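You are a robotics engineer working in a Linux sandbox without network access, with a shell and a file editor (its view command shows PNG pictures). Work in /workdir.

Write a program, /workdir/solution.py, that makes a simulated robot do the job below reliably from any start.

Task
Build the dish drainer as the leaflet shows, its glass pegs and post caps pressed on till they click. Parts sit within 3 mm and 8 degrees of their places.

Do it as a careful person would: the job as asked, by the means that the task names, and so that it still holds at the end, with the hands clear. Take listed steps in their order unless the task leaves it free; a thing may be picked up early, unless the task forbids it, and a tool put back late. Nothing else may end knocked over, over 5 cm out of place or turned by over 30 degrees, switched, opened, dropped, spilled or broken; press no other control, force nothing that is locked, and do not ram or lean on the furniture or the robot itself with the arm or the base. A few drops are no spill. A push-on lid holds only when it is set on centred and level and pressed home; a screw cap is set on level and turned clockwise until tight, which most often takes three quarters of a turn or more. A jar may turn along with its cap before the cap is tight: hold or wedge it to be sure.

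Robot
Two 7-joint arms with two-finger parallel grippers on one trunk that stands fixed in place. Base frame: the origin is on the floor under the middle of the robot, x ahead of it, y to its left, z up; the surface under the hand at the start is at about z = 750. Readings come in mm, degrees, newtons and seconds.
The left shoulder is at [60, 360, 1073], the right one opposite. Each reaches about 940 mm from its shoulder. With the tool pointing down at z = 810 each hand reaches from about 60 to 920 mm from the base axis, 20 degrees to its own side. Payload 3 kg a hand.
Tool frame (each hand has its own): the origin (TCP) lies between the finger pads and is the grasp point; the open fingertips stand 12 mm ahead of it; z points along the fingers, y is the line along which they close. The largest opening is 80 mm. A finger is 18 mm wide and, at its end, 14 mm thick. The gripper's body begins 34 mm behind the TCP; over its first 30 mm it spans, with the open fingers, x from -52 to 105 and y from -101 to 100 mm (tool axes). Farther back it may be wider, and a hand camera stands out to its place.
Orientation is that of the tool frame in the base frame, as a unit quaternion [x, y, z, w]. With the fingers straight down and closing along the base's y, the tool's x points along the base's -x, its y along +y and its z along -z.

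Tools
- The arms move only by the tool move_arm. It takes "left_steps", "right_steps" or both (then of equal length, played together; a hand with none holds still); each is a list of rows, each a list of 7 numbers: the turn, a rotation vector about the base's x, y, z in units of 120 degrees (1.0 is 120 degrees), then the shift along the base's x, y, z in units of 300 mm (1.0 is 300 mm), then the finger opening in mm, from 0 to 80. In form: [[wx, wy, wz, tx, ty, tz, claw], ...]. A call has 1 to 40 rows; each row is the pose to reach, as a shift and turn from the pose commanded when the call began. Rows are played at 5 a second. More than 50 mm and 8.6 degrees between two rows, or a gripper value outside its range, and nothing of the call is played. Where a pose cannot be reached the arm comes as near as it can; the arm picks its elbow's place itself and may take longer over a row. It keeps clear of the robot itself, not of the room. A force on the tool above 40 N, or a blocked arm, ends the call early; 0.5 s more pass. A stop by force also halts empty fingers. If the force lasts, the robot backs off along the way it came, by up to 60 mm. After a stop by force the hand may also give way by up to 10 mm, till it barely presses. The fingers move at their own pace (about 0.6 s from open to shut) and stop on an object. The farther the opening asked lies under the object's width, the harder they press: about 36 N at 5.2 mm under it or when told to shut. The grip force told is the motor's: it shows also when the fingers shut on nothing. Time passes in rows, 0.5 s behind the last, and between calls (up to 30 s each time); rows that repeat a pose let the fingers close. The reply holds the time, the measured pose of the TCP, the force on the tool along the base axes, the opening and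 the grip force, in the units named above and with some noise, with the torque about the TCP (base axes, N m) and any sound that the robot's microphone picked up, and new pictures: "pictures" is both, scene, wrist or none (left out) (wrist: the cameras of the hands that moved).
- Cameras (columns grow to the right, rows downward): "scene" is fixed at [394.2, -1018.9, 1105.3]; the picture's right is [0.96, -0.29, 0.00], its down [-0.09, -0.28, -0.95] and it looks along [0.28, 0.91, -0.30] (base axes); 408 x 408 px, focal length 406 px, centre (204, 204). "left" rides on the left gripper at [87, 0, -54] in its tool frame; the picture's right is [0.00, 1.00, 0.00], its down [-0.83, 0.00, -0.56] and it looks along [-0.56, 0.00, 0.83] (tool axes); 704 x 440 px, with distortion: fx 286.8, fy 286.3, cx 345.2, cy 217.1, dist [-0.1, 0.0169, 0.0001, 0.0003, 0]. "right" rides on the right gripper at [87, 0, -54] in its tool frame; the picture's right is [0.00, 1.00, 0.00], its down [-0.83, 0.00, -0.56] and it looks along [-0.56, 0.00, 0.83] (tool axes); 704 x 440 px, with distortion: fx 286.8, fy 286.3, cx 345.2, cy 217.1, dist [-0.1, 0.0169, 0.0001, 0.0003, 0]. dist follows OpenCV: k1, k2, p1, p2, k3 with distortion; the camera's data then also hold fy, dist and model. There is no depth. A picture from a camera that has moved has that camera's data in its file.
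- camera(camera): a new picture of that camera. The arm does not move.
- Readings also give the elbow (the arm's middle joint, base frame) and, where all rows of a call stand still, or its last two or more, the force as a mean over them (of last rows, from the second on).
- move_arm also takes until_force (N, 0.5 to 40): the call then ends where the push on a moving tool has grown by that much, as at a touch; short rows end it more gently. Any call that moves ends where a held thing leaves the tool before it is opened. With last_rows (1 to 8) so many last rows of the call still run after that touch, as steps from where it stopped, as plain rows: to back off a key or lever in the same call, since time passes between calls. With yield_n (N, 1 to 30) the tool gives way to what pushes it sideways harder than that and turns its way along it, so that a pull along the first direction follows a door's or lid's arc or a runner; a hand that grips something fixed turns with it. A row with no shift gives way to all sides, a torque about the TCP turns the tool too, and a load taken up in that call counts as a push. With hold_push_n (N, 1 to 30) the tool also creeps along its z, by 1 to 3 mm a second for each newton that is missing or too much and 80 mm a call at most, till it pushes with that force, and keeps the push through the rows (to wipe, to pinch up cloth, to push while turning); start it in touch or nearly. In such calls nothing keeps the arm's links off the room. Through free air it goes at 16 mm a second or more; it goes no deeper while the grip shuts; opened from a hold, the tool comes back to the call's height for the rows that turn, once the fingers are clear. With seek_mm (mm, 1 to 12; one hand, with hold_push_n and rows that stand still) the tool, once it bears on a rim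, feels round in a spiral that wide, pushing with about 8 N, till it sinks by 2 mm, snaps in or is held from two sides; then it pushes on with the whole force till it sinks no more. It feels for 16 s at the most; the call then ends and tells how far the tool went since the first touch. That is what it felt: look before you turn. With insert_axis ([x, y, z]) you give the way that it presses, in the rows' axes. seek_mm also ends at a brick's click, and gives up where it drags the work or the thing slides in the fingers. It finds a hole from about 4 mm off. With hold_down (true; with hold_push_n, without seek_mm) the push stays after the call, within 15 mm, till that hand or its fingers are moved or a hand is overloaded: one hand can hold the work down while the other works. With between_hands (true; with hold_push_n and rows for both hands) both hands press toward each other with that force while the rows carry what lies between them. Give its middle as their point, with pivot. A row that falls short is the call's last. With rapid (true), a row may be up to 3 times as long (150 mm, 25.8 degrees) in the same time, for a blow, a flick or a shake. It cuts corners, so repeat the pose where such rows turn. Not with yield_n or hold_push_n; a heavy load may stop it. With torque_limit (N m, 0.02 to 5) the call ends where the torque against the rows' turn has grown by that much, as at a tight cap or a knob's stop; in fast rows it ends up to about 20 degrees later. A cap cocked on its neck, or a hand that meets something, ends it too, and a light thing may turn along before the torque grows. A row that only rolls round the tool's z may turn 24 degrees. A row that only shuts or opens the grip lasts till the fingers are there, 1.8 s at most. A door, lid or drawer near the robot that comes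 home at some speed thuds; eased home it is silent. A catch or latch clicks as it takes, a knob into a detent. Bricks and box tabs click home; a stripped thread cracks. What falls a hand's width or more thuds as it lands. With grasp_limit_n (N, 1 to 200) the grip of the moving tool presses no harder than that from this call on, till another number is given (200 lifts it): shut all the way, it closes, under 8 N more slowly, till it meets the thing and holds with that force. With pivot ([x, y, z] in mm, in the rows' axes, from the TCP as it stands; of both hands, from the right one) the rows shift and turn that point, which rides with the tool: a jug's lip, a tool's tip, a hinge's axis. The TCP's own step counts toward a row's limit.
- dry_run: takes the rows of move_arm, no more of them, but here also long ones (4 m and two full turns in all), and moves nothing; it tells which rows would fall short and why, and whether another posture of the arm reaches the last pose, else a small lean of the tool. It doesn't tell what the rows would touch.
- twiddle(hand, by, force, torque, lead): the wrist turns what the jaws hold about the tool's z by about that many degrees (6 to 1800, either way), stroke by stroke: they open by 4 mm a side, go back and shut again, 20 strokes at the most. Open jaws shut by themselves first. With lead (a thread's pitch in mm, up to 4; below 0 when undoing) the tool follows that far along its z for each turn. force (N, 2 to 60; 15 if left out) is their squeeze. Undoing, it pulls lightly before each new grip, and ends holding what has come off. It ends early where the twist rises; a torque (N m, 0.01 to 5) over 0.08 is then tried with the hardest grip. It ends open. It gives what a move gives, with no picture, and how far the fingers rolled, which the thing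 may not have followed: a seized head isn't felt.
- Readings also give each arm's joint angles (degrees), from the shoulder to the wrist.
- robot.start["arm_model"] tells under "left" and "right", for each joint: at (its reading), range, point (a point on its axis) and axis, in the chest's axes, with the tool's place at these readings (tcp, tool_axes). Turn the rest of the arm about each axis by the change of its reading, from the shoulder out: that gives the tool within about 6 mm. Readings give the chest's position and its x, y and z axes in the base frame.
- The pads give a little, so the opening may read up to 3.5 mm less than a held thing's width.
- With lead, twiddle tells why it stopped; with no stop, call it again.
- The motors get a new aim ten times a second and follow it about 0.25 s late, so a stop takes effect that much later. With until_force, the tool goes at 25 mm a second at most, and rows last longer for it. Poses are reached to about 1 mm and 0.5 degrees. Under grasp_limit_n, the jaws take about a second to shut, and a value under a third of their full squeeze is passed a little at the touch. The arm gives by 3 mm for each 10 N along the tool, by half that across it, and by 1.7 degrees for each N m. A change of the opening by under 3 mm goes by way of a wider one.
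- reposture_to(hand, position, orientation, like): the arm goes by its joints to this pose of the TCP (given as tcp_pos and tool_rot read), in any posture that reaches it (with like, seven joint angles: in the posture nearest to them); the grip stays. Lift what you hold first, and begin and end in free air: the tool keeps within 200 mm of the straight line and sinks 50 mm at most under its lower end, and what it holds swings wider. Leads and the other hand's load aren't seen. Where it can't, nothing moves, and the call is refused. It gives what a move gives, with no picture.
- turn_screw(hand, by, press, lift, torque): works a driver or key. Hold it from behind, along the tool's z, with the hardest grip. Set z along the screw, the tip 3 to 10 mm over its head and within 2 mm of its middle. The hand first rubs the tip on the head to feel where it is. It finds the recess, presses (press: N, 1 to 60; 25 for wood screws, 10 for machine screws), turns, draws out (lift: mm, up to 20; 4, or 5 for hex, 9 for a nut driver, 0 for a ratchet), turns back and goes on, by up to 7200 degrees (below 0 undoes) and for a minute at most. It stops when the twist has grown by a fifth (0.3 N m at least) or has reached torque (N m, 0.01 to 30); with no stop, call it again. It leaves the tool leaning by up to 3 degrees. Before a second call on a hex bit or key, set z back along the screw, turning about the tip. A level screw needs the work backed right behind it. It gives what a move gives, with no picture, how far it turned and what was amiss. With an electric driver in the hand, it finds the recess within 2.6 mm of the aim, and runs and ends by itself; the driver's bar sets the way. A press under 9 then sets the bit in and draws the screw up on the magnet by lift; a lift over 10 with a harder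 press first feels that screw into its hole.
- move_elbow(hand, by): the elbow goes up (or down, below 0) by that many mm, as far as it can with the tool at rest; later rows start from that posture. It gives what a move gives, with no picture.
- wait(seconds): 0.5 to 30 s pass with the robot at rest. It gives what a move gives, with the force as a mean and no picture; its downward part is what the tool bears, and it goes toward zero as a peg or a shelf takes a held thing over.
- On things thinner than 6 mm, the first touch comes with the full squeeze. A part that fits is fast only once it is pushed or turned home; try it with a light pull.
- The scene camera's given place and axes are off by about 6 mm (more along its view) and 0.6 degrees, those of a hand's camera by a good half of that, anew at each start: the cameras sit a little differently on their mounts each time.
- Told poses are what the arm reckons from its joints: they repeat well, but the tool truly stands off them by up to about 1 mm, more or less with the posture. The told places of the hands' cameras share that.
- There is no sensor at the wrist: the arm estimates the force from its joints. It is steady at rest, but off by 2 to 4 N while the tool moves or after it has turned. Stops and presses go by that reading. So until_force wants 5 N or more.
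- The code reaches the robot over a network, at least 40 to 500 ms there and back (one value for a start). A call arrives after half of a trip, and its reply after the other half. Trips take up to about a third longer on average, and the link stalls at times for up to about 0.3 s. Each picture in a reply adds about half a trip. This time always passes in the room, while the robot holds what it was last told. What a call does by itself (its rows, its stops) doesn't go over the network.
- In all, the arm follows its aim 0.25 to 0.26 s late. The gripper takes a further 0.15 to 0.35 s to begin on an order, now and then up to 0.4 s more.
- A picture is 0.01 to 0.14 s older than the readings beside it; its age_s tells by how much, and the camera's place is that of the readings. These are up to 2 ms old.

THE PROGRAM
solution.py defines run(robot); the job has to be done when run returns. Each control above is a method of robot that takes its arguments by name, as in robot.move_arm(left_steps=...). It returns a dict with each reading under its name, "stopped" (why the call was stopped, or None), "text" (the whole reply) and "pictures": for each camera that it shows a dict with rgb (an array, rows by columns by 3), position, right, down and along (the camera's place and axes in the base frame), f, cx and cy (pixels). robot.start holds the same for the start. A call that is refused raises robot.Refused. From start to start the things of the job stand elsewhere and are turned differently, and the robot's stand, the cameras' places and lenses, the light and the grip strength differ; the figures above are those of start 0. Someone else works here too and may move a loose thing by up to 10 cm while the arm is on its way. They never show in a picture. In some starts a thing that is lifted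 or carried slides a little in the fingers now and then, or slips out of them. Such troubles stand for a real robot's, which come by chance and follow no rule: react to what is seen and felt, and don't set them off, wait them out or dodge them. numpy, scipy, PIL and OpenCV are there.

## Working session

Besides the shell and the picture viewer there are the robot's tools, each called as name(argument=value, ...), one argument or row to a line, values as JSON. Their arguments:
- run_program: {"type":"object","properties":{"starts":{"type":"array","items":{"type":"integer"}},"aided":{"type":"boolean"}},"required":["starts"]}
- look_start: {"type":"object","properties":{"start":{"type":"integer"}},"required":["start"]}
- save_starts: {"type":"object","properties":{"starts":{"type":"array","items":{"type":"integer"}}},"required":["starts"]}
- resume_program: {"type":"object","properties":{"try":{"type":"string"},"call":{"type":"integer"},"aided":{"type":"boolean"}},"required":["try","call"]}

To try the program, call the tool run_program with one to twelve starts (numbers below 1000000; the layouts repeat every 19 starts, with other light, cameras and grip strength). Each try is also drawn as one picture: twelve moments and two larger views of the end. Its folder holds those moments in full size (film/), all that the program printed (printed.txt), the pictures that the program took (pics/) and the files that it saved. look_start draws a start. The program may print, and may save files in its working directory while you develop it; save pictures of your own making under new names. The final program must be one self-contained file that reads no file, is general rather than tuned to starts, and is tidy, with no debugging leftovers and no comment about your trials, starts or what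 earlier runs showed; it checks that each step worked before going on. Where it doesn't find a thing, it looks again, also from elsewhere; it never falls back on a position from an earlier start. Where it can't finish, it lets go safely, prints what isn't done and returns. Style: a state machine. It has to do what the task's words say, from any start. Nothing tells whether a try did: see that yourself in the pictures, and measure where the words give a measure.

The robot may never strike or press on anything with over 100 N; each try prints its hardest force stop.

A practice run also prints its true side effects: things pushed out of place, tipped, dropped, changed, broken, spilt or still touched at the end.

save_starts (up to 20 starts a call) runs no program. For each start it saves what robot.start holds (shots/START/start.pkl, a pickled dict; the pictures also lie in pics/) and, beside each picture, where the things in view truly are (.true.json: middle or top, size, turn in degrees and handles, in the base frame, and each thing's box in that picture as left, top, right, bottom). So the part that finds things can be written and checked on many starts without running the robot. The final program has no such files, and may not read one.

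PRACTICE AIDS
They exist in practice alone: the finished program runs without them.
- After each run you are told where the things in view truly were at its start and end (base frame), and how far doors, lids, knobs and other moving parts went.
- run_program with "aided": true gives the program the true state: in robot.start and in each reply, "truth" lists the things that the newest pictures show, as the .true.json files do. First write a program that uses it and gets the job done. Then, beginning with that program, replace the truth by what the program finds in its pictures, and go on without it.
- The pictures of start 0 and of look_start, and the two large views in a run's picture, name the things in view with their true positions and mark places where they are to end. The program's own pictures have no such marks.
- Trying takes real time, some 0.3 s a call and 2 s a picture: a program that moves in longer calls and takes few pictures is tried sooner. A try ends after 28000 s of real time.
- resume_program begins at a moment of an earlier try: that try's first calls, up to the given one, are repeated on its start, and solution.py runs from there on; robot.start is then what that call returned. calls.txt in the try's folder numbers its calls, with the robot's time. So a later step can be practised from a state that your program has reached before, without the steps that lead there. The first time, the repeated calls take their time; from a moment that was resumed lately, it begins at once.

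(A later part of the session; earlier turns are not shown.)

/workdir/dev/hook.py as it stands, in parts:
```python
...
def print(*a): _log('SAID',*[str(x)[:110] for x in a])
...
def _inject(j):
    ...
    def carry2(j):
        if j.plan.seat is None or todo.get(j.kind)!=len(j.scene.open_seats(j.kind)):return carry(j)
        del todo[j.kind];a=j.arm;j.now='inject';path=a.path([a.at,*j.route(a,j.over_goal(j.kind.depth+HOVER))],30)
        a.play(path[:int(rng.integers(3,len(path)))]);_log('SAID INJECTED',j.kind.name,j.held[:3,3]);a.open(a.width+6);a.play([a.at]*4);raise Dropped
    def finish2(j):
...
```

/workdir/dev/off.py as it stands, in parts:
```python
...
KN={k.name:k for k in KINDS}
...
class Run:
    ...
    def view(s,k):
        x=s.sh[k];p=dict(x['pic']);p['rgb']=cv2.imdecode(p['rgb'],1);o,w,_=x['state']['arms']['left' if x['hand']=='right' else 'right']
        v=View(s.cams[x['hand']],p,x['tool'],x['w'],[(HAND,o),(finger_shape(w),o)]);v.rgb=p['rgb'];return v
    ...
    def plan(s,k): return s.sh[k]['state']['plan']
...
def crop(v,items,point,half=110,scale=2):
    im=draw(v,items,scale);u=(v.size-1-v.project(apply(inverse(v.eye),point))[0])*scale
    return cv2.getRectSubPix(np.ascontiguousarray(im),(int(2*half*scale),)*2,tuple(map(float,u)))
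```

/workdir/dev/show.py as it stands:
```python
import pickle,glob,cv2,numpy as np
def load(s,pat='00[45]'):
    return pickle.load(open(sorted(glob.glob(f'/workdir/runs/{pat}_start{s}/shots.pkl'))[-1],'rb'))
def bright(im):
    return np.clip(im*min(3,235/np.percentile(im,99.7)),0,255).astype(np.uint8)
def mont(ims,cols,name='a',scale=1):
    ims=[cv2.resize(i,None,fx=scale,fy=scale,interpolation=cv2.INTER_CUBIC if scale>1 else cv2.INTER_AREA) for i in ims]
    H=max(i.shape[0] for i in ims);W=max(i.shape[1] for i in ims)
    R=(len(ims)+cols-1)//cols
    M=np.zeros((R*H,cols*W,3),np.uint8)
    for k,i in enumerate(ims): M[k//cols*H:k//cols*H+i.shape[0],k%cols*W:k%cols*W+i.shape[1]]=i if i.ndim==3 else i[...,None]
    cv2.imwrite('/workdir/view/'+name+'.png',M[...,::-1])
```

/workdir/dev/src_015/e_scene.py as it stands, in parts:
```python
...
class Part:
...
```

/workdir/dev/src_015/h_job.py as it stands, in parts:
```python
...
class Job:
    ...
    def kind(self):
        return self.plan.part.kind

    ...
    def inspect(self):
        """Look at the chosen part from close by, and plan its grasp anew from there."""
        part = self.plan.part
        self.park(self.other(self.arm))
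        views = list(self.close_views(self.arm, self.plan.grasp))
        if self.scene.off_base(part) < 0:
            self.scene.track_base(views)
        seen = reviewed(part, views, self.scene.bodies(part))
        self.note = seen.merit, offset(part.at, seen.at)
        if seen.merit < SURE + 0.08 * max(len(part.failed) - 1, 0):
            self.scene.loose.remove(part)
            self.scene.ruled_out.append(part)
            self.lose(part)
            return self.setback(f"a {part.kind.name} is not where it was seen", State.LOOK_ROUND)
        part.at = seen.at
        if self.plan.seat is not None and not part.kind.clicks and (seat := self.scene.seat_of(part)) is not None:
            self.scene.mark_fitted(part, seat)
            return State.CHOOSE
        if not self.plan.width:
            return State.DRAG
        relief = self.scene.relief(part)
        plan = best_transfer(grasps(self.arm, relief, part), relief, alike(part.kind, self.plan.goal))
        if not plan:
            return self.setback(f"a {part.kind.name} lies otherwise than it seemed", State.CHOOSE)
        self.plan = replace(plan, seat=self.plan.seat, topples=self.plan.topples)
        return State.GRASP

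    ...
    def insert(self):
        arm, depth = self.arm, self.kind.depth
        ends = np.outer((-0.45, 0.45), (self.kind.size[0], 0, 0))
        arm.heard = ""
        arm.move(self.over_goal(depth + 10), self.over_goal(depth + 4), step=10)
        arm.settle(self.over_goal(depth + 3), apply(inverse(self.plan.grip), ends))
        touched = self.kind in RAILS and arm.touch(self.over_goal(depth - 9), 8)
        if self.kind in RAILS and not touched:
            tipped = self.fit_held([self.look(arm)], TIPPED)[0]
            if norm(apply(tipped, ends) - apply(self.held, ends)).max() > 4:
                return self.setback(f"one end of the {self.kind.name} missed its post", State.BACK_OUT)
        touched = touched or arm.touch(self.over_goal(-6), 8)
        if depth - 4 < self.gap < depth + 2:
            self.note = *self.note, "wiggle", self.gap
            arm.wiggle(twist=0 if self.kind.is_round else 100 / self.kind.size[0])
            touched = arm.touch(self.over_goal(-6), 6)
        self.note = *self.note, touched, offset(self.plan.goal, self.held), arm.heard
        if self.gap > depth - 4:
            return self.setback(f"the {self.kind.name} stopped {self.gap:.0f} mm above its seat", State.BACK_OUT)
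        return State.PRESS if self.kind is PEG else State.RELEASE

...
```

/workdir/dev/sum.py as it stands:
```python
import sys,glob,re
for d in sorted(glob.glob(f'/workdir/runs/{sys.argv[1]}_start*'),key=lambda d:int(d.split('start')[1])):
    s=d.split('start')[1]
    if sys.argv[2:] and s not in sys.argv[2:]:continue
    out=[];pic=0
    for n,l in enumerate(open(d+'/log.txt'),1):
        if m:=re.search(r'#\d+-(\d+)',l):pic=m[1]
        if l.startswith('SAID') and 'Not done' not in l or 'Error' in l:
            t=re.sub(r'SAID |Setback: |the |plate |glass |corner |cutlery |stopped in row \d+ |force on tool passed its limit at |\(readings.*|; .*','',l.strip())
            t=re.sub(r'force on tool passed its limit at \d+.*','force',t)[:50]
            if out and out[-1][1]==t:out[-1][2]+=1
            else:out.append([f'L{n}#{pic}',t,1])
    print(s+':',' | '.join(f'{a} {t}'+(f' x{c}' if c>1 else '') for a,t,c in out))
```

run_program(
  starts=[100,101,102,103,104,105,106,107,108,109,110,111],
)

```text
start 100: the program ran to its end; ended at 1507 s after 834 calls; force stops 0; side effects: none; picture: runs/015_start100/film.png
truly, at the start (base frame, mm): drainer base middle [580.0, 97.0, 766.0], turned -90.0 degrees; plate hoop middle [446.0, 331.0, 795.0], turned 0.0 degrees; plate hoop middle [491.0, 331.0, 795.0], turned 0.0 degrees; plate hoop middle [536.0, 331.0, 795.0], turned 0.0 degrees; plate hoop middle [581.0, 331.0, 795.0], turned 0.0 degrees; plate hoop middle [626.0, 331.0, 795.0], turned 0.0 degrees; cutlery cup middle [518.0, 599.0, 794.0], turned -10.0 degrees; corner post middle [443.0, 437.0, 817.0], turned 90.0 degrees; corner post middle [495.0, 437.0, 817.0], turned 90.0 degrees; corner post middle [547.0, 437.0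, 817.0], turned 90.0 degrees; corner post middle [599.0, 437.0, 817.0], turned 90.0 degrees; long rail middle [405.0, 23.0, 760.0], turned -84.0 degrees; short rail middle [488.0, -219.0, 772.0], turned -87.0 degrees; long rail middle [544.0, -158.0, 772.0], turned 3.0 degrees; short rail middle [439.0, -350.0, 756.0], turned 59.0 degrees; glass peg middle [651.0, 437.0, 798.0], turned 90.0 degrees
truly, at the end (base frame, mm): drainer base middle [579.0, 97.0, 766.0], turned -90.0 degrees; plate hoop middle [579.0, 60.0, 797.0], turned -90.0 degrees; plate hoop middle [580.0, 158.0, 797.0], turned -90.0 degrees; plate hoop middle [581.0, 191.0, 797.0], turned -90.0 degrees; plate hoop middle [580.0, 125.0, 797.0], turned -90.0 degrees; plate hoop middle [580.0, 93.0, 797.0], turned -90.0 degrees; cutlery cup middle [605.0, 9.0, 804.0], turned 142.0 degrees; corner post middle [505.0, 229.0, 819.0], turned 22.0 degrees; corner post middle [656.0, 229.0, 819.0], turned 158.0 degrees; corner post middle [502.0, -34.0, 820.0], turned -121.0 degrees; corner post middle [655.0, -36.0, 819.0], turned 30.0 degrees; long rail middle [504.0, 98.0, 851.0], turned -91.0 degrees; short rail middle [580.0, 229.0, 863.0], turned -90.0 degrees; long rail middle [655.0, 97.0, 851.0], turned -91.0 degrees; short rail middle [579.0, -35.0, 863.0], turned 90.0 degrees; glass peg middle [539.0, 25.0, 800.0], turned -62.0 degrees
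cpu 199 pics 214 fitted 20 setbacks 24

start 101: the program ran to its end; ended at 1807 s after 909 calls; force stops 0; side effects: none; picture: runs/015_start101/film.png
truly, at the start (base frame, mm): drainer base middle [707.0, 61.0, 766.0], turned -91.0 degrees; plate hoop middle [527.0, 297.0, 795.0], turned 0.0 degrees; plate hoop middle [572.0, 297.0, 795.0], turned 0.0 degrees; plate hoop middle [617.0, 297.0, 795.0], turned 0.0 degrees; plate hoop middle [662.0, 297.0, 795.0], turned 0.0 degrees; plate hoop middle [707.0, 297.0, 795.0], turned 0.0 degrees; cutlery cup middle [539.0, 108.0, 794.0], turned -85.0 degrees; corner post middle [525.0, 403.0, 817.0], turned 90.0 degrees; corner post middle [577.0, 403.0, 817.0], turned 90.0 degrees; corner post middle [629.0, 403.0, 817.0], turned 90.0 degrees; corner post middle [681.0, 403.0, 817.0], turned 90.0 degrees; long rail middle [655.0, -161.0, 772.0], turned 0.0 degrees; short rail middle [595.0, -271.0, 772.0], turned -90.0 degrees; long rail middle [655.0, -213.0, 772.0], turned 0.0 degrees; short rail middle [805.0, -311.0, 764.0], turned -62.0 degrees; glass peg middle [733.0, 403.0, 798.0], turned 90.0 degrees
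truly, at the end (base frame, mm): drainer base middle [707.0, 61.0, 766.0], turned -91.0 degrees; plate hoop middle [707.0, 56.0, 797.0], turned 90.0 degrees; plate hoop middle [707.0, 88.0, 797.0], turned 89.0 degrees; plate hoop middle [707.0, 22.0, 797.0], turned 90.0 degrees; plate hoop middle [708.0, 121.0, 797.0], turned -90.0 degrees; plate hoop middle [709.0, 154.0, 797.0], turned 89.0 degrees; cutlery cup middle [732.0, -28.0, 804.0], turned -135.0 degrees; corner post middle [633.0, 193.0, 819.0], turned -76.0 degrees; corner post middle [630.0, -70.0, 819.0], turned 59.0 degrees; corner post middle [785.0, 192.0, 819.0], turned 24.0 degrees; corner post middle [782.0, -72.0, 819.0], turned 169.0 degrees; long rail middle [631.0, 61.0, 851.0], turned 90.0 degrees; short rail middle [706.0, -72.0, 863.0], turned -91.0 degrees; long rail middle [783.0, 61.0, 851.0], turned -91.0 degrees; short rail middle [708.0, 193.0, 863.0], turned -90.0 degrees; glass peg middle [667.0, -11.0, 800.0], turned 0.0 degrees
cpu 264 pics 238 fitted 20 setbacks 7

start 102: the program ran to its end; ended at 1262 s after 674 calls; force stops 0; side effects: none; picture: runs/015_start102/film.png
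truly, at the start (base frame, mm): drainer base middle [630.0, 97.0, 766.0], turned -90.0 degrees; plate hoop middle [488.0, 348.0, 795.0], turned -3.0 degrees; plate hoop middle [533.0, 346.0, 795.0], turned -3.0 degrees; plate hoop middle [578.0, 343.0, 795.0], turned -3.0 degrees; plate hoop middle [623.0, 341.0, 795.0], turned -3.0 degrees; plate hoop middle [667.0, 338.0, 795.0], turned -3.0 degrees; cutlery cup middle [782.0, 215.0, 794.0], turned -23.0 degrees; corner post middle [491.0, 454.0, 817.0], turned 87.0 degrees; corner post middle [543.0, 451.0, 817.0], turned 87.0 degrees; corner post middle [595.0, 448.0, 817.0], turned 87.0 degrees; corner post middle [647.0, 446.0, 817.0], turned 87.0 degrees; long rail middle [668.0, -98.0, 772.0], turned 180.0 degrees; short rail middle [557.0, -222.0, 772.0], turned -90.0 degrees; long rail middle [617.0, -163.0, 772.0], turned 0.0 degrees; short rail middle [534.0, -336.0, 756.0], turned 101.0 degrees; glass peg middle [699.0, 443.0, 798.0], turned 87.0 degrees
truly, at the end (base frame, mm): drainer base middle [627.0, 98.0, 766.0], turned -89.0 degrees; plate hoop middle [626.0, 159.0, 797.0], turned -89.0 degrees; plate hoop middle [628.0, 93.0, 797.0], turned -89.0 degrees; plate hoop middle [629.0, 60.0, 797.0], turned 91.0 degrees; plate hoop middle [626.0, 127.0, 797.0], turned -89.0 degrees; plate hoop middle [626.0, 192.0, 797.0], turned -89.0 degrees; cutlery cup middle [655.0, 11.0, 804.0], turned -30.0 degrees; corner post middle [549.0, 229.0, 820.0], turned 28.0 degrees; corner post middle [553.0, -35.0, 819.0], turned -34.0 degrees; corner post middle [706.0, -32.0, 819.0], turned 46.0 degrees; corner post middle [701.0, 232.0, 819.0], turned -74.0 degrees; long rail middle [704.0, 100.0, 851.0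], turned -89.0 degrees; short rail middle [625.0, 231.0, 863.0], turned -89.0 degrees; long rail middle [552.0, 96.0, 851.0], turned 91.0 degrees; short rail middle [629.0, -34.0, 863.0], turned 91.0 degrees; glass peg middle [589.0, -8.0, 800.0], turned 177.0 degrees
cpu 166 pics 163 fitted 20 setbacks 5

start 103: the program ran to its end; ended at 1240 s after 637 calls; force stops 0; side effects: none; picture: runs/015_start103/film.png
truly, at the start (base frame, mm): drainer base middle [673.0, 157.0, 766.0], turned 10.0 degrees; plate hoop middle [527.0, 397.0, 795.0], turned 0.0 degrees; plate hoop middle [572.0, 397.0, 795.0], turned 0.0 degrees; plate hoop middle [617.0, 397.0, 795.0], turned 0.0 degrees; plate hoop middle [662.0, 397.0, 795.0], turned 0.0 degrees; plate hoop middle [707.0, 397.0, 795.0], turned 0.0 degrees; cutlery cup middle [843.0, 440.0, 797.0], turned -6.0 degrees; corner post middle [525.0, 503.0, 817.0], turned 90.0 degrees; corner post middle [577.0, 503.0, 817.0], turned 90.0 degrees; corner post middle [629.0, 503.0, 817.0], turned 90.0 degrees; corner post middle [681.0, 503.0, 817.0], turned 90.0 degrees; long rail middle [646.0, -67.0, 772.0], turned -1.0 degrees; short rail middle [692.0, -187.0, 769.0], turned 77.0 degrees; long rail middle [645.0, -119.0, 772.0], turned -1.0 degrees; short rail middle [526.0, -297.0, 765.0], turned 6.0 degrees; glass peg middle [733.0, 503.0, 798.0], turned 90.0 degrees
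truly, at the end (base frame, mm): drainer base middle [673.0, 157.0, 766.0], turned 10.0 degrees; plate hoop middle [613.0, 147.0, 797.0], turned -170.0 degrees; plate hoop middle [677.0, 158.0, 797.0], turned -170.0 degrees; plate hoop middle [580.0, 141.0, 797.0], turned -170.0 degrees; plate hoop middle [710.0, 164.0, 797.0], turned -170.0 degrees; plate hoop middle [645.0, 152.0, 797.0], turned -170.0 degrees; cutlery cup middle [755.0, 198.0, 804.0], turned -37.0 degrees; corner post middle [790.0, 255.0, 819.0], turned -49.0 degrees; corner post middle [555.0, 59.0, 819.0], turned -50.0 degrees; corner post middle [529.0, 210.0, 819.0], turned -144.0 degrees; corner post middle [816.0, 105.0, 819.0], turned 165.0 degrees; long rail middle [685.0, 82.0, 851.0], turned 10.0 degrees; short rail middle [543.0, 134.0, 863.0], turned -170.0 degrees; long rail middle [660.0, 232.0, 851.0], turned 10.0 degrees; short rail middle [804.0, 180.0, 863.0], turned 10.0 degrees; glass peg middle [784.0, 135.0, 800.0], turned -72.0 degrees
cpu 175 pics 151 fitted 20 setbacks 5

start 104: the program ran to its end; ended at 2180 s after 869 calls; force stops 2, the hardest at 40 N; side effects: none; picture: runs/015_start104/film.png
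truly, at the start (base frame, mm): drainer base middle [577.0, 111.0, 766.0], turned 2.0 degrees; plate hoop middle [501.0, 334.0, 795.0], turned 5.0 degrees; plate hoop middle [546.0, 338.0, 795.0], turned 5.0 degrees; plate hoop middle [591.0, 342.0, 795.0], turned 5.0 degrees; plate hoop middle [636.0, 346.0, 795.0], turned 5.0 degrees; plate hoop middle [680.0, 351.0, 795.0], turned 5.0 degrees; cutlery cup middle [773.0, 399.0, 802.0], turned -126.0 degrees; corner post middle [489.0, 439.0, 817.0], turned 95.0 degrees; corner post middle [541.0, 444.0, 817.0], turned 95.0 degrees; corner post middle [593.0, 449.0, 817.0], turned 95.0 degrees; corner post middle [644.0, 454.0, 817.0], turned 95.0 degrees; long rail middle [591.0, -97.0, 772.0], turned 0.0 degrees; short rail middle [545.0, -221.0, 772.0], turned -90.0 degrees; long rail middle [624.0, -166.0, 772.0], turned 0.0 degrees; short rail middle [495.0, -348.0, 756.0], turned -74.0 degrees; glass peg middle [696.0, 459.0, 798.0], turned 95.0 degrees
truly, at the end (base frame, mm): drainer base middle [577.0, 111.0, 766.0], turned 2.0 degrees; plate hoop middle [549.0, 109.0, 797.0], turned 3.0 degrees; plate hoop middle [582.0, 111.0, 797.0], turned -178.0 degrees; plate hoop middle [614.0, 112.0, 797.0], turned -178.0 degrees; plate hoop middle [515.0, 109.0, 797.0], turned -178.0 degrees; plate hoop middle [483.0, 107.0, 797.0], turned 2.0 degrees; cutlery cup middle [664.0, 140.0, 804.0], turned 26.0 degrees; corner post middle [489.0, 439.0, 817.0], turned 95.0 degrees; corner post middle [541.0, 444.0, 817.0], turned 95.0 degrees; corner post middle [648.0, 259.0, 809.0], turned 43.0 degrees; corner post middle [644.0, 454.0, 817.0], turned 95.0 degrees; long rail middle [591.0, -97.0, 772.0], turned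 0.0 degrees; short rail middle [545.0, -221.0, 772.0], turned -90.0 degrees; long rail middle [624.0, -166.0, 772.0], turned 0.0 degrees; short rail middle [495.0, -348.0, 756.0], turned -74.0 degrees; glass peg middle [684.0, 74.0, 800.0], turned -58.0 degrees
cpu 747 pics 281 fitted 8 setbacks 30

start 105: the program ran to its end; ended at 1153 s after 612 calls; force stops 0; side effects: none; picture: runs/015_start105/film.png
truly, at the start (base frame, mm): drainer base middle [643.0, -80.0, 766.0], turned 177.0 degrees; plate hoop middle [478.0, 209.0, 795.0], turned -2.0 degrees; plate hoop middle [523.0, 207.0, 795.0], turned -2.0 degrees; plate hoop middle [568.0, 205.0, 795.0], turned -2.0 degrees; plate hoop middle [613.0, 203.0, 795.0], turned -2.0 degrees; plate hoop middle [658.0, 201.0, 795.0], turned -2.0 degrees; cutlery cup middle [668.0, 73.0, 794.0], turned 15.0 degrees; corner post middle [480.0, 315.0, 817.0], turned 88.0 degrees; corner post middle [532.0, 313.0, 817.0], turned 88.0 degrees; corner post middle [584.0, 311.0, 817.0], turned 88.0 degrees; corner post middle [636.0, 308.0, 817.0], turned 88.0 degrees; long rail middle [561.0, -230.0, 761.0], turned -3.0 degrees; short rail middle [542.0, -370.0, 772.0], turned -93.0 degrees; long rail middle [605.0, -315.0, 772.0], turned -3.0 degrees; short rail middle [622.0, -415.0, 770.0], turned 89.0 degrees; glass peg middle [688.0, 306.0, 798.0], turned 88.0 degrees
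truly, at the end (base frame, mm): drainer base middle [643.0, -80.0, 766.0], turned 177.0 degrees; plate hoop middle [671.0, -81.0, 797.0], turned -3.0 degrees; plate hoop middle [638.0, -79.0, 797.0], turned -3.0 degrees; plate hoop middle [737.0, -86.0, 797.0], turned -4.0 degrees; plate hoop middle [703.0, -83.0, 797.0], turned -3.0 degrees; plate hoop middle [605.0, -78.0, 797.0], turned 177.0 degrees; cutlery cup middle [554.0, -101.0, 804.0], turned -32.0 degrees; corner post middle [515.0, 3.0, 820.0], turned 42.0 degrees; corner post middle [770.0, -165.0, 819.0], turned -23.0 degrees; corner post middle [506.0, -148.0, 819.0], turned -149.0 degrees; corner post middle [779.0, -13.0, 819.0], turned 176.0 degrees; long rail middle [639.0, -157.0, 851.0], turned -4.0 degrees; short rail middle [774.0, -88.0, 863.0], turned -4.0 degrees; long rail middle [647.0, -5.0, 851.0], turned -4.0 degrees; short rail middle [511.0, -73.0, 863.0], turned 177.0 degrees; glass peg middle [540.0, -34.0, 800.0], turned 118.0 degrees
cpu 119 pics 141 fitted 20 setbacks 3

start 106: the program ran to its end; ended at 4008 s after 1803 calls; force stops 2, the hardest at 40 N; side effects: none; picture: runs/015_start106/film.png
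truly, at the start (base frame, mm): drainer base middle [683.0, 147.0, 766.0], turned -89.0 degrees; plate hoop middle [535.0, 388.0, 795.0], turned 1.0 degrees; plate hoop middle [580.0, 388.0, 795.0], turned 1.0 degrees; plate hoop middle [625.0, 389.0, 795.0], turned 1.0 degrees; plate hoop middle [670.0, 389.0, 795.0], turned 1.0 degrees; plate hoop middle [715.0, 390.0, 795.0], turned 1.0 degrees; cutlery cup middle [869.0, 360.0, 794.0], turned 19.0 degrees; corner post middle [532.0, 494.0, 817.0], turned 91.0 degrees; corner post middle [584.0, 494.0, 817.0], turned 91.0 degrees; corner post middle [636.0, 495.0, 817.0], turned 91.0 degrees; corner post middle [688.0, 496.0, 817.0], turned 91.0 degrees; long rail middle [655.0, -61.0, 772.0], turned 0.0 degrees; short rail middle [559.0, -313.0, 756.0], turned -76.0 degrees; long rail middle [655.0, -113.0, 772.0], turned 0.0 degrees; short rail middle [561.0, -178.0, 772.0], turned 110.0 degrees; glass peg middle [740.0, 496.0, 798.0], turned 91.0 degrees
truly, at the end (base frame, mm): drainer base middle [684.0, 146.0, 766.0], turned -89.0 degrees; plate hoop middle [538.0, 273.0, 787.0], turned 180.0 degrees; plate hoop middle [684.0, 141.0, 797.0], turned -89.0 degrees; plate hoop middle [684.0, 174.0, 797.0], turned -89.0 degrees; plate hoop middle [689.0, 193.0, 797.0], turned -86.0 degrees; plate hoop middle [664.0, 617.0, 787.0], turned -180.0 degrees; cutlery cup middle [713.0, 59.0, 804.0], turned 161.0 degrees; corner post middle [764.0, 16.0, 819.0], turned 88.0 degrees; corner post middle [758.0, 280.0, 819.0], turned 127.0 degrees; corner post middle [540.0, 122.0, 758.0], turned 8.0 degrees; corner post middle [611.0, 12.0, 819.0], turned -109.0 degrees; long rail middle [605.0, -370.0, 756.0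], turned 22.0 degrees; short rail middle [559.0, -324.0, 756.0], turned -84.0 degrees; long rail middle [687.0, -205.0, 769.0], turned -15.0 degrees; short rail middle [569.0, -234.0, 772.0], turned 96.0 degrees; glass peg middle [646.0, 73.0, 800.0], turned -98.0 degrees
cpu 913 pics 560 fitted 6 setbacks 30

start 107: the program ran to its end; ended at 1602 s after 782 calls; force stops 0; side effects: none; picture: runs/015_start107/film.png
truly, at the start (base frame, mm): drainer base middle [630.0, 147.0, 766.0], turned -90.0 degrees; plate hoop middle [487.0, 413.0, 795.0], turned -6.0 degrees; plate hoop middle [532.0, 408.0, 795.0], turned -6.0 degrees; plate hoop middle [577.0, 403.0, 795.0], turned -6.0 degrees; plate hoop middle [621.0, 398.0, 795.0], turned -6.0 degrees; plate hoop middle [666.0, 393.0, 795.0], turned -6.0 degrees; cutlery cup middle [600.0, 629.0, 776.0], turned -18.0 degrees; corner post middle [497.0, 519.0, 817.0], turned 84.0 degrees; corner post middle [549.0, 513.0, 817.0], turned 84.0 degrees; corner post middle [600.0, 507.0, 817.0], turned 84.0 degrees; corner post middle [652.0, 501.0, 817.0], turned 84.0 degrees; long rail middle [605.0, -61.0, 772.0], turned 0.0 degrees; short rail middle [479.0, -245.0, 764.0], turned 28.0 degrees; long rail middle [628.0, -113.0, 772.0], turned -4.0 degrees; short rail middle [599.0, -308.0, 761.0], turned -159.0 degrees; glass peg middle [704.0, 496.0, 798.0], turned 84.0 degrees
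truly, at the end (base frame, mm): drainer base middle [630.0, 147.0, 766.0], turned -90.0 degrees; plate hoop middle [631.0, 109.0, 797.0], turned -90.0 degrees; plate hoop middle [631.0, 175.0, 797.0], turned -90.0 degrees; plate hoop middle [631.0, 241.0, 797.0], turned -90.0 degrees; plate hoop middle [630.0, 142.0, 797.0], turned -90.0 degrees; plate hoop middle [631.0, 208.0, 797.0], turned -90.0 degrees; cutlery cup middle [656.0, 60.0, 804.0], turned 66.0 degrees; corner post middle [554.0, 15.0, 819.0], turned -42.0 degrees; corner post middle [554.0, 280.0, 819.0], turned 145.0 degrees; corner post middle [707.0, 279.0, 819.0], turned -70.0 degrees; corner post middle [706.0, 15.0, 820.0], turned -16.0 degrees; long rail middle [555.0, 148.0, 851.0], turned -90.0 degrees; short rail middle [631.0, 279.0, 863.0], turned 90.0 degrees; long rail middle [707.0, 146.0, 851.0], turned 90.0 degrees; short rail middle [630.0, 14.0, 863.0], turned 90.0 degrees; glass peg middle [590.0, 41.0, 800.0], turned 135.0 degrees
cpu 293 pics 179 fitted 20 setbacks 7

start 108: the program ran to its end; ended at 1655 s after 747 calls; force stops 0; side effects: none; picture: runs/015_start108/film.png
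truly, at the start (base frame, mm): drainer base middle [649.0, -4.0, 766.0], turned -91.0 degrees; plate hoop middle [506.0, 231.0, 795.0], turned 5.0 degrees; plate hoop middle [551.0, 235.0, 795.0], turned 5.0 degrees; plate hoop middle [596.0, 238.0, 795.0], turned 5.0 degrees; plate hoop middle [641.0, 242.0, 795.0], turned 5.0 degrees; plate hoop middle [686.0, 246.0, 795.0], turned 5.0 degrees; cutlery cup middle [477.0, 88.0, 794.0], turned 27.0 degrees; corner post middle [496.0, 337.0, 817.0], turned 95.0 degrees; corner post middle [548.0, 341.0, 817.0], turned 95.0 degrees; corner post middle [600.0, 345.0, 817.0], turned 95.0 degrees; corner post middle [651.0, 349.0, 817.0], turned 95.0 degrees; long rail middle [553.0, -198.0, 772.0], turned -3.0 degrees; short rail middle [526.0, -317.0, 772.0], turned -93.0 degrees; long rail middle [590.0, -262.0, 772.0], turned -3.0 degrees; short rail middle [493.0, -421.0, 761.0], turned 62.0 degrees; glass peg middle [703.0, 353.0, 798.0], turned 95.0 degrees
truly, at the end (base frame, mm): drainer base middle [649.0, -4.0, 766.0], turned -91.0 degrees; plate hoop middle [649.0, 24.0, 797.0], turned 89.0 degrees; plate hoop middle [651.0, 89.0, 797.0], turned -91.0 degrees; plate hoop middle [649.0, 57.0, 797.0], turned -91.0 degrees; plate hoop middle [647.0, -43.0, 797.0], turned 89.0 degrees; plate hoop middle [648.0, -9.0, 797.0], turned 89.0 degrees; cutlery cup middle [672.0, -93.0, 804.0], turned 4.0 degrees; corner post middle [569.0, -134.0, 819.0], turned -72.0 degrees; corner post middle [576.0, 130.0, 819.0], turned -100.0 degrees; corner post middle [728.0, 125.0, 819.0], turned -163.0 degrees; corner post middle [722.0, -138.0, 819.0], turned 172.0 degrees; long rail middle [725.0, -6.0, 851.0],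 turned 89.0 degrees; short rail middle [646.0, -137.0, 863.0], turned -91.0 degrees; long rail middle [572.0, -3.0, 851.0], turned 88.0 degrees; short rail middle [652.0, 127.0, 863.0], turned -92.0 degrees; glass peg middle [607.0, -75.0, 800.0], turned -21.0 degrees
cpu 166 pics 166 fitted 20 setbacks 9

start 109: the program did not end by itself; ended at 1028 s after 469 calls; force stops 0; side effects: none; picture: runs/015_start109/film.png
truly, at the start (base frame, mm): drainer base middle [636.0, 5.0, 766.0], turned 90.0 degrees; plate hoop middle [535.0, 238.0, 795.0], turned 0.0 degrees; plate hoop middle [580.0, 238.0, 795.0], turned 0.0 degrees; plate hoop middle [625.0, 238.0, 795.0], turned 0.0 degrees; plate hoop middle [670.0, 238.0, 795.0], turned 0.0 degrees; plate hoop middle [715.0, 238.0, 795.0], turned 0.0 degrees; cutlery cup middle [570.0, 474.0, 794.0], turned -31.0 degrees; corner post middle [533.0, 344.0, 817.0], turned 90.0 degrees; corner post middle [585.0, 344.0, 817.0], turned 90.0 degrees; corner post middle [637.0, 344.0, 817.0], turned 90.0 degrees; corner post middle [689.0, 344.0, 817.0], turned 90.0 degrees; long rail middle [636.0, -200.0, 772.0], turned -2.0 degrees; short rail middle [615.0, -304.0, 772.0], turned -82.0 degrees; long rail middle [634.0, -252.0, 772.0], turned -2.0 degrees; short rail middle [577.0, -458.0, 760.0], turned 22.0 degrees; glass peg middle [741.0, 343.0, 798.0], turned 90.0 degrees
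truly, at the end (base frame, mm): drainer base middle [636.0, 5.0, 766.0], turned 90.0 degrees; plate hoop middle [559.0, 239.0, 789.0], turned 0.0 degrees; plate hoop middle [591.0, 195.0, 819.0], turned 0.0 degrees; plate hoop middle [625.0, 239.0, 795.0], turned 0.0 degrees; plate hoop middle [670.0, 248.0, 800.0], turned -1.0 degrees; plate hoop middle [715.0, 238.0, 795.0], turned 0.0 degrees; cutlery cup middle [570.0, 474.0, 794.0], turned -31.0 degrees; corner post middle [533.0, 345.0, 817.0], turned 90.0 degrees; corner post middle [585.0, 345.0, 817.0], turned 90.0 degrees; corner post middle [637.0, 344.0, 817.0], turned 90.0 degrees; corner post middle [689.0, 344.0, 817.0], turned 90.0 degrees; long rail middle [636.0, -200.0, 772.0], turned -2.0 degrees; short rail middle [615.0, -304.0, 772.0], turned -82.0 degrees; long rail middle [634.0, -252.0, 772.0], turned -2.0 degrees; short rail middle [577.0, -458.0, 760.0], turned 22.0 degrees; glass peg middle [741.0, 344.0, 798.0], turned 90.0 degrees

start 110: the program ran to its end; ended at 1485 s after 690 calls; force stops 0; side effects: none; picture: runs/015_start110/film.png
truly, at the start (base frame, mm): drainer base middle [676.0, -11.0, 766.0], turned -94.0 degrees; plate hoop middle [537.0, 256.0, 795.0], turned -5.0 degrees; plate hoop middle [582.0, 252.0, 795.0], turned -5.0 degrees; plate hoop middle [627.0, 249.0, 795.0], turned -5.0 degrees; plate hoop middle [672.0, 245.0, 795.0], turned -5.0 degrees; plate hoop middle [716.0, 241.0, 795.0], turned -5.0 degrees; cutlery cup middle [787.0, 269.0, 802.0], turned 90.0 degrees; corner post middle [544.0, 362.0, 817.0], turned 85.0 degrees; corner post middle [595.0, 357.0, 817.0], turned 85.0 degrees; corner post middle [647.0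, 353.0, 817.0], turned 85.0 degrees; corner post middle [699.0, 349.0, 817.0], turned 85.0 degrees; long rail middle [586.0, -232.0, 772.0], turned 7.0 degrees; short rail middle [665.0, -389.0, 770.0], turned 66.0 degrees; long rail middle [640.0, -288.0, 772.0], turned 0.0 degrees; short rail middle [526.0, -475.0, 766.0], turned -3.0 degrees; glass peg middle [751.0, 345.0, 798.0], turned 85.0 degrees
truly, at the end (base frame, mm): drainer base middle [675.0, -11.0, 766.0], turned -94.0 degrees; plate hoop middle [675.0, -16.0, 797.0], turned 86.0 degrees; plate hoop middle [613.0, 26.0, 790.0], turned 176.0 degrees; plate hoop middle [678.0, 16.0, 797.0], turned 86.0 degrees; plate hoop middle [683.0, 83.0, 797.0], turned -94.0 degrees; plate hoop middle [681.0, 49.0, 797.0], turned -94.0 degrees; cutlery cup middle [694.0, -101.0, 804.0], turned 85.0 degrees; corner post middle [761.0, 115.0, 819.0], turned -8.0 degrees; corner post middle [610.0, 127.0, 819.0], turned 10.0 degrees; corner post middle [589.0, -137.0, 819.0], turned -110.0 degrees; corner post middle [741.0, -148.0, 819.0], turned -169.0 degrees; long rail middle [751.0, -17.0, 851.0], turned 86.0 degrees; short rail middle [684.0, 120.0, 863.0], turned 85.0 degrees; long rail middle [599.0, -5.0, 851.0], turned 85.0 degrees; short rail middle [666.0, -143.0, 863.0], turned -94.0 degrees; glass peg middle [630.0, -81.0, 800.0], turned -20.0 degrees
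cpu 246 pics 184 fitted 18 setbacks 4

start 111: the program ran to its end; ended at 1445 s after 635 calls; force stops 0; side effects: none; picture: runs/015_start111/film.png
truly, at the start (base frame, mm): drainer base middle [698.0, 87.0, 766.0], turned -168.0 degrees; plate hoop middle [527.0, 297.0, 795.0], turned 0.0 degrees; plate hoop middle [572.0, 297.0, 795.0], turned 0.0 degrees; plate hoop middle [617.0, 297.0, 795.0], turned 0.0 degrees; plate hoop middle [662.0, 297.0, 795.0], turned 0.0 degrees; plate hoop middle [707.0, 297.0, 795.0], turned 0.0 degrees; cutlery cup middle [796.0, 287.0, 802.0], turned -143.0 degrees; corner post middle [525.0, 403.0, 817.0], turned 90.0 degrees; corner post middle [577.0, 403.0, 817.0], turned 90.0 degrees; corner post middle [629.0, 403.0, 817.0], turned 90.0 degrees; corner post middle [681.0, 403.0, 817.0], turned 90.0 degrees; long rail middle [655.0, -161.0, 772.0], turned 0.0 degrees; short rail middle [498.0, -277.0, 764.0], turned -177.0 degrees; long rail middle [723.0, -212.0, 772.0], turned 174.0 degrees; short rail middle [563.0, -383.0, 762.0], turned -2.0 degrees; glass peg middle [733.0, 403.0, 798.0], turned 90.0 degrees
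truly, at the end (base frame, mm): drainer base middle [698.0, 87.0, 766.0], turned -168.0 degrees; plate hoop middle [693.0, 86.0, 797.0], turned -168.0 degrees; plate hoop middle [661.0, 79.0, 797.0], turned -168.0 degrees; plate hoop middle [758.0, 99.0, 797.0], turned -168.0 degrees; plate hoop middle [725.0, 92.0, 797.0], turned -168.0 degrees; plate hoop middle [790.0, 106.0, 797.0], turned -168.0 degrees; cutlery cup middle [618.0, 43.0, 804.0], turned 164.0 degrees; corner post middle [585.0, -16.0, 819.0], turned 132.0 degrees; corner post middle [812.0, 188.0, 819.0], turned 14.0 degrees; corner post middle [553.0, 133.0, 819.0], turned 111.0 degrees; corner post middle [843.0, 40.0, 819.0], turned -49.0 degrees; long rail middle [683.0, 161.0, 851.0], turned -168.0 degrees; short rail middle [827.0, 115.0, 863.0], turned -168.0 degrees; long rail middle [714.0, 13.0, 851.0], turned -168.0 degrees; short rail middle [570.0, 58.0, 863.0], turned 12.0 degrees; glass peg middle [586.0, 104.0, 800.0], turned -88.0 degrees
cpu 174 pics 147 fitted 20 setbacks 5
```

```bash
cd /workdir; python dev/sum.py 015 | sed 's/L[0-9]*#[0-9]* [a-z ]*slipped out of fingers/slip/g; s/INJECTED/INJ/g; s/\.[0-9]//g; s/ mm above its seat//g; s/lies otherwise than it seemed/otherwise/g; s/is not where it was seen/notthere/g; s/fingers met something on way down/met/g' | cut -c1-900
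```

```text
100: L24#25 INJ hoop [576 171 809] | slip | L29#31 hoop: met x3 | L38#40 hoop: fingers shut to 11 mm | L41#43 hoop: met | L43#44 a hoop notthere | L48#52 hoop: met x5 | L62#65 a hoop notthere | L67#73 hoop: met x5 | L81#86 a hoop notthere | L86#94 hoop: met x3 | L95#103 hoop: fingers shut to 0 mm | L97#104 a hoop notthere
101: L36#37 INJ hoop [633 162 874] | slip | L53#74 a hoop notthere | L56#77 A hoop was not found. | L58#93 no hoop is at hand | L61#109 a hoop notthere | L89#136 INJ peg [665 -44 840] | slip | L151#195 INJ short rail [595 -271 901] | slip | L182#223 INJ post cap [717 -300 902] | slip
102: L38#38 INJ hoop [591 265 854] | slip | L50#50 INJ peg [624 132 855] | slip | L75#70 cup: it has moved | L77#71 a cup notthere | slip
103: L6#10 INJ hoop [645 152 806] | slip | L38#39 INJ peg [736 479 802] | slip | L72#66 INJ post [718 364 804] | slip | L117#112 short rail: it has moved | L119#113 a short rail notthere
104: L22#24 INJ hoop [546 181 852] | slip | L33#40 a hoop otherwise | L76#82 INJ peg [741 435 869] | slip | L96#99 INJ post [648 258 870] | slip | L104#109 a post notthere x3 | L118#135 post: fingers shut to 0 mm | L120#136 a post otherwise | L124#139 post: fingers shut to 0 mm x2 | L129#143 a post notthere x3 | L143#176 a post otherwise x2 | L149#179 a post notthere x2 | L159#201 post: fingers shut to 0 mm x2 | L164#205 a post notthere | L168#211 a post otherwise | L171#213 a post notthere x4 | L189#250 a post otherwise | L192#252 a post notthere x2 | L206#279 post: fingers shut to 0 mm
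105: L10#14 INJ hoop [570 104 860] | slip | L54#51 INJ peg [585 -10 860] | slip | L144#131 INJ post cap [524 -505 881] | slip
106: slip | L48#50 INJ hoop [679 200 855] | slip | L53#62 a hoop notthere x2 | L63#90 a hoop otherwise | L74#100 a hoop notthere | L84#122 hoop: met x3 | L92#129 a hoop notthere x5 | L114#161 (left hand): force | L116#161 a hoop notthere | L124#179 hoop: met | L126#180 a hoop notthere | L131#188 hoop: fingers shut to 11 mm x2 | L136#192 a hoop notthere | L143#202 hoop: met x4 | L154#212 a hoop notthere | L161#222 hoop: met x4 | L172#232 SKIPPED hoop | L184#240 INJ peg [679 147 862] | slip | L193#248 a peg otherwise | L201#255 peg: met x5 | L215#268 a peg notthere x2 | L225#298 peg: met x3 | L233#305 a peg notthere | L237#311 a peg otherwise | L239#313 no peg is at hand | L242#329 a peg notthere | L245#335 A peg was not found. | L247#351 no peg is at hand | L248#351 A peg was not found. | L250#367 SKIPPED peg | slip | slip | L284#399 a post otherwise x2 | slip | L304#418 a post otherwise 
107: L20#23 a post cap otherwise | L63#58 INJ peg [690 328 854] | slip | L68#62 a peg otherwise | L70#64 no peg is at hand | L77#77 a peg otherwise | L132#129 one end of long rail missed its post x2
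108: L16#19 INJ hoop [568 196 858] | slip | L24#35 hoop stopped 14 | L27#37 hoop stopped 13 | L30#39 hoop stopped 12 x2 | L35#41 hoop does not go in | L42#47 hoop does not sit in its place | L45#49 a hoop notthere | L75#78 INJ peg [609 -88 855] | slip
109: L47#104 A hoop was not found. | L50#120 a hoop notthere x2 | L58#148 A hoop was not found.
110: L4#7 a post cap otherwise | L33#33 INJ hoop [649 43 874] | slip | L40#59 no hoop is at hand | L41#59 A hoop was not found. | L43#75 SKIPPED hoop | L105#127 INJ short rail [665 -209 901] | slip | L124#148 INJ post cap [624 -38 902] | slip | L150#175 no post cap is at hand x2
111: L12#15 INJ hoop [730 154 854] | slip | L62#57 INJ cup [763 243 862] | slip | L74#68 post: fingers shut to 14 mm | L133#126 INJ post cap [878 -130 901] | slip | L146#135 post cap: it has moved
```

```bash
cd /workdir && tail -5 runs/015_start109/printed.txt | cut -c1-300; ls runs/015_start109; head -22 runs/015_start109/log.txt | cut -c1-170 | tail -21; tail -3 runs/015_start109/log.txt | cut -c1-200; tail -2 runs/015_start109/calls.txt | cut -c1-200
```

```text
calls.txt
film
film.png
log.txt
pics
printed.txt
solution.py
trace.txt
survey #0-7 t36 30s  (rail (635 -252 772) 0 0.88) (rail (636 -201 772) 0 0.80) (rail (615 -303 773) 0 0.92) (rail (577 -458 761) 3 0.83) ( cup (692 262 801) 168 0.52) ( c
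choose  t36 3s  == post cap right 0.69 [782.8 -131.2 757.2] -> [635.0 -450.0 750.0] tilt 0 DOWN0 lean 0 0
inspect #8-9 t73 2s (0.73 [0.1 0.6 0.2 0.0 0.0 -2.7])
grasp #10-10 t83 0s (0.70)
set_down #11-11 t95 0s (0.88 0.86 [-1.0 0.2 0.7] -0.95)
choose  t98 2s  == plate hoop left 0 [669.9 237.7 794.5] -> [656.1 159.0 758.0] tilt 0 DRAG lean 0 0
inspect #12-13 t111 1s (0.79 [0.2 -0.2 -0.1 0.0 0.0 -0.1])
look_round #14-17 t136 7s  missing (1 0 0 0 0 0 0) base (0.92 0.93 0.86 0.81) [-0.3 0.1 0.0 -0.0]
search #18-33 t224 23s  (hoop (659 202 819) 51 0.77) missing (0 0 0 0 0 0 0) base (0.90 0.94 0.79 0.94) [0.2 -0.2 0.1 0.0]
choose  t224 2s  == plate hoop right 0 [624.9 237.9 794.6] -> [611.0 159.1 758.1] tilt 0 DRAG lean 25 25
inspect #34-35 t246 1s (0.81 [0.4 -0.7 0.2 0.0 0.0 -0.1])
look_round #36-38 t268 1s  (hoop (625 238 795) 0 0.71) missing (0 0 0 0 0 0 0) base (0.82 0.91 0.78) [0.1 0.3 0.2 -0.0]
choose  t268 2s  == plate hoop left 0 [579.9 238.3 794.6] -> [593.8 159.5 758.1] tilt 0 DRAG lean 0 0
inspect #39-40 t282 1s (0.83 [-0.2 -0.4 -0.1 0.0 0.0 -0.0])
look_round #41-44 t309 9s  (hoop (591 194 819) 64 0.78) missing (0 0 0 0 0 0 0) base (0.92 0.96 0.93 0.92) [-0.2 -0.3 -0.4 0.0]
choose  t309 2s  == plate hoop left 0 [534.8 238.6 794.5] -> [494.8 307.8 758.0] tilt 0 DRAG lean 0 0
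inspect #45-46 t326 1s (0.78 [-0.4 -0.3 0.2 0.0 0.0 0.2])
look_round #47-50 t351 1s  (hoop (535 239 795) 0 0.78) missing (0 0 0 0 0 0 0) base (0.83 0.75 0.89 0.95) [-0.3 0.1 0.1 -0.0]
choose  t351 2s  == plate hoop left 0 [534.7 238.8 794.6] -> [494.7 308.1 758.1] tilt 0 DRAG lean 0 0
inspect #51-52 t360 1s (0.77 [0.2 -0.1 -0.0 0.0 0.0 0.0])
look_round #53-56 t385 1s  (hoop (535 239 795) 0 0.81) missing (0 0 0 0 0 0 0) base (0.88 0.72 0.86 0.96) [0.2 -0.2 0.0 0.0]
look_round #145-148 t938 7s  missing (1 0 0 0 0 0 0) base (0.94 0.82 0.71 0.87) [-0.0 0.5 -0.2 -0.1]
SAID A plate hoop was not found.
search #149-164 t1028 24s  missing (1 0 0 0 0 0 0) base (0.90 0.93 0.81 0.94) [0.1 -0.4 0.2 0.1]
468 1026.6 s move_arm
469 1028.3 s move_arm
```

```bash
cd /workdir/dev && export OMP_NUM_THREADS=1 && cat >> off.py <<'E'
def planned(R,k,half=100,scale=1.5):
    p=R.plan(k);kind=KN[p['kind']];return crop(R.view(k),[(kind.shape,p['at'])],Part(kind,p['at']).centre,half,scale)
E
sed -n 24,31p ../runs/015_start100/log.txt | cut -c1-170; cat > t.py <<'E'
from off import *
ims=[]
for s,ks in ((100,(30,31)),(104,(104,108)),(106,(55,61)),(101,(42,73))):
    R=Run(f'015_start{s}');ims+=[planned(R,k,115,1.3) for k in ks];print([R.sh[k]['tag'] for k in ks])
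mont(ims,4)
E
python t.py
```

```text
SAID INJECTED plate hoop [576.9 171.5 809.3]
SAID Setback: the plate hoop slipped out of the fingers
look_round #26-29 t210 7s  (hoop (594 194 788) 46 0.78) missing (0 0 0 0 0 0 0) base (0.81 0.80 0.74 0.78) [-0.4 -0.2 -0.2 -0.0]
choose  t210 1s  == plate hoop left 5.02 [593.7 194.4 788.3] -> [579.7 191.3 760.1] tilt 46 seat lean 6 40
inspect #30-31 t224 1s (0.67 [-0.5 -0.7 -0.8 -0.4 0.5 0.0]) base (0.74 0.74) [1.0 -0.0 -0.1 0.1]
SAID Setback: plate hoop: the fingers met something on the way down
grasp #32-32 t232 0s (0.69)
inspect #33-34 t237 1s (0.65 [0.2 0.6 -0.2 1.7 0.1 0.0]) base (0.78 0.77) [-0.1 0.2 0.0 -0.0]
['inspect', 'inspect']
['inspect', 'look_round']
['search', 'search']
['inspect', 'search']
```

View /workdir/view/a.png

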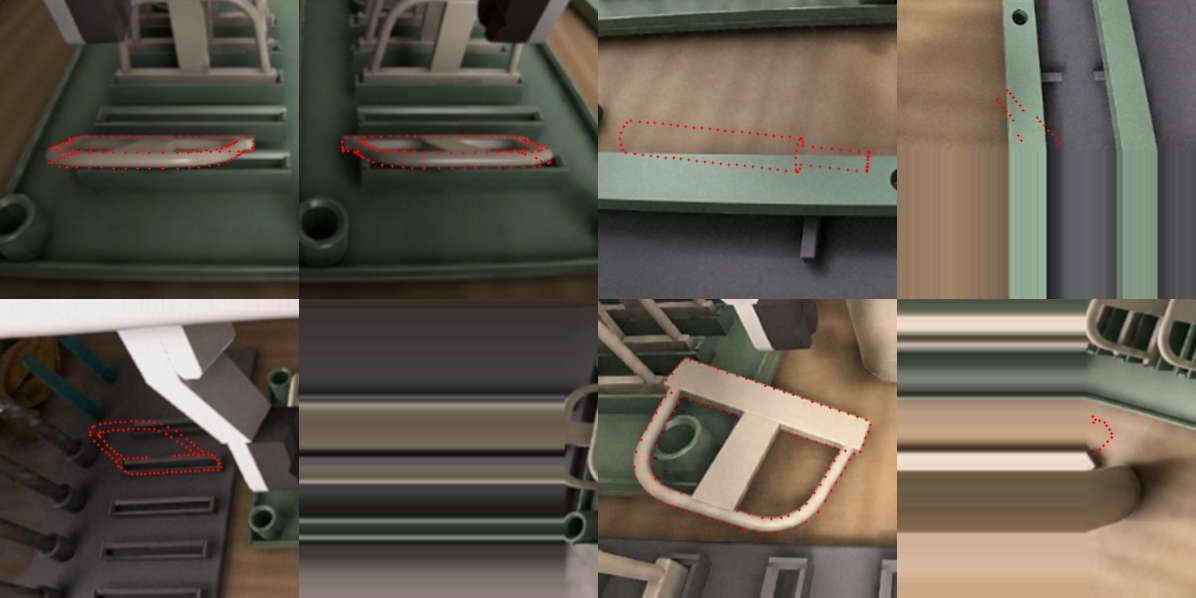

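```bash
cd /workdir && ls -l --time-style=full-iso runs/015_start109 | awk '{print $7,$9}' | cut -c1-8,19-; ls runs/015_start109/pics | head -4; ls runs/015_start109/pics | wc -l; cat runs/015_start109/pics/$(ls runs/015_start109/pics | grep json | sed -n 4p) | tr -d '\n ' | cut -c1-400; echo; free -m | head -2; head -2 runs/015_start109/log.txt | cut -c150-500; dmesg 2>/dev/null | tail -2; cat /sys/fs/cgroup/memory.max /sys/fs/cgroup/memory.events 2>/dev/null
```

```text
 
00:00:00 calls.txt
02:02:03 film
00:00:00 film.png
02:00:21 log.txt
01:59:53 pics
01:34:03 printed.txt
01:34:03 solution.py
01:59:56 trace.txt
000_left.json
000_left.png
000_right.json
000_right.png
336
{"position":[468.6,120.3,1070.5],"right":[0.0024,1.0,0.0002],"down":[0.9777,-0.0023,0.2096],"along":[0.2096,-0.0004,-0.9777],"f":286.8,"cx":345.2,"cy":217.1,"fy":286.3,"dist":[-0.1,0.0169,0.0001,0.0003,0],"model":"radial","age_s":0.117}

               total        used        free      shared  buff/cache   available
Mem:            3987         452        2860          13         918        3535

62 801) 168 0.52) ( cap (900 -310 757) 0 0.74) ( cap (832 -349 757) 0 0.70) ( cap (783 -131 757) 0 0.70) ( cap (908 -235 758) 0 0.68) missing (0 0 0 0 0 0 0)
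```

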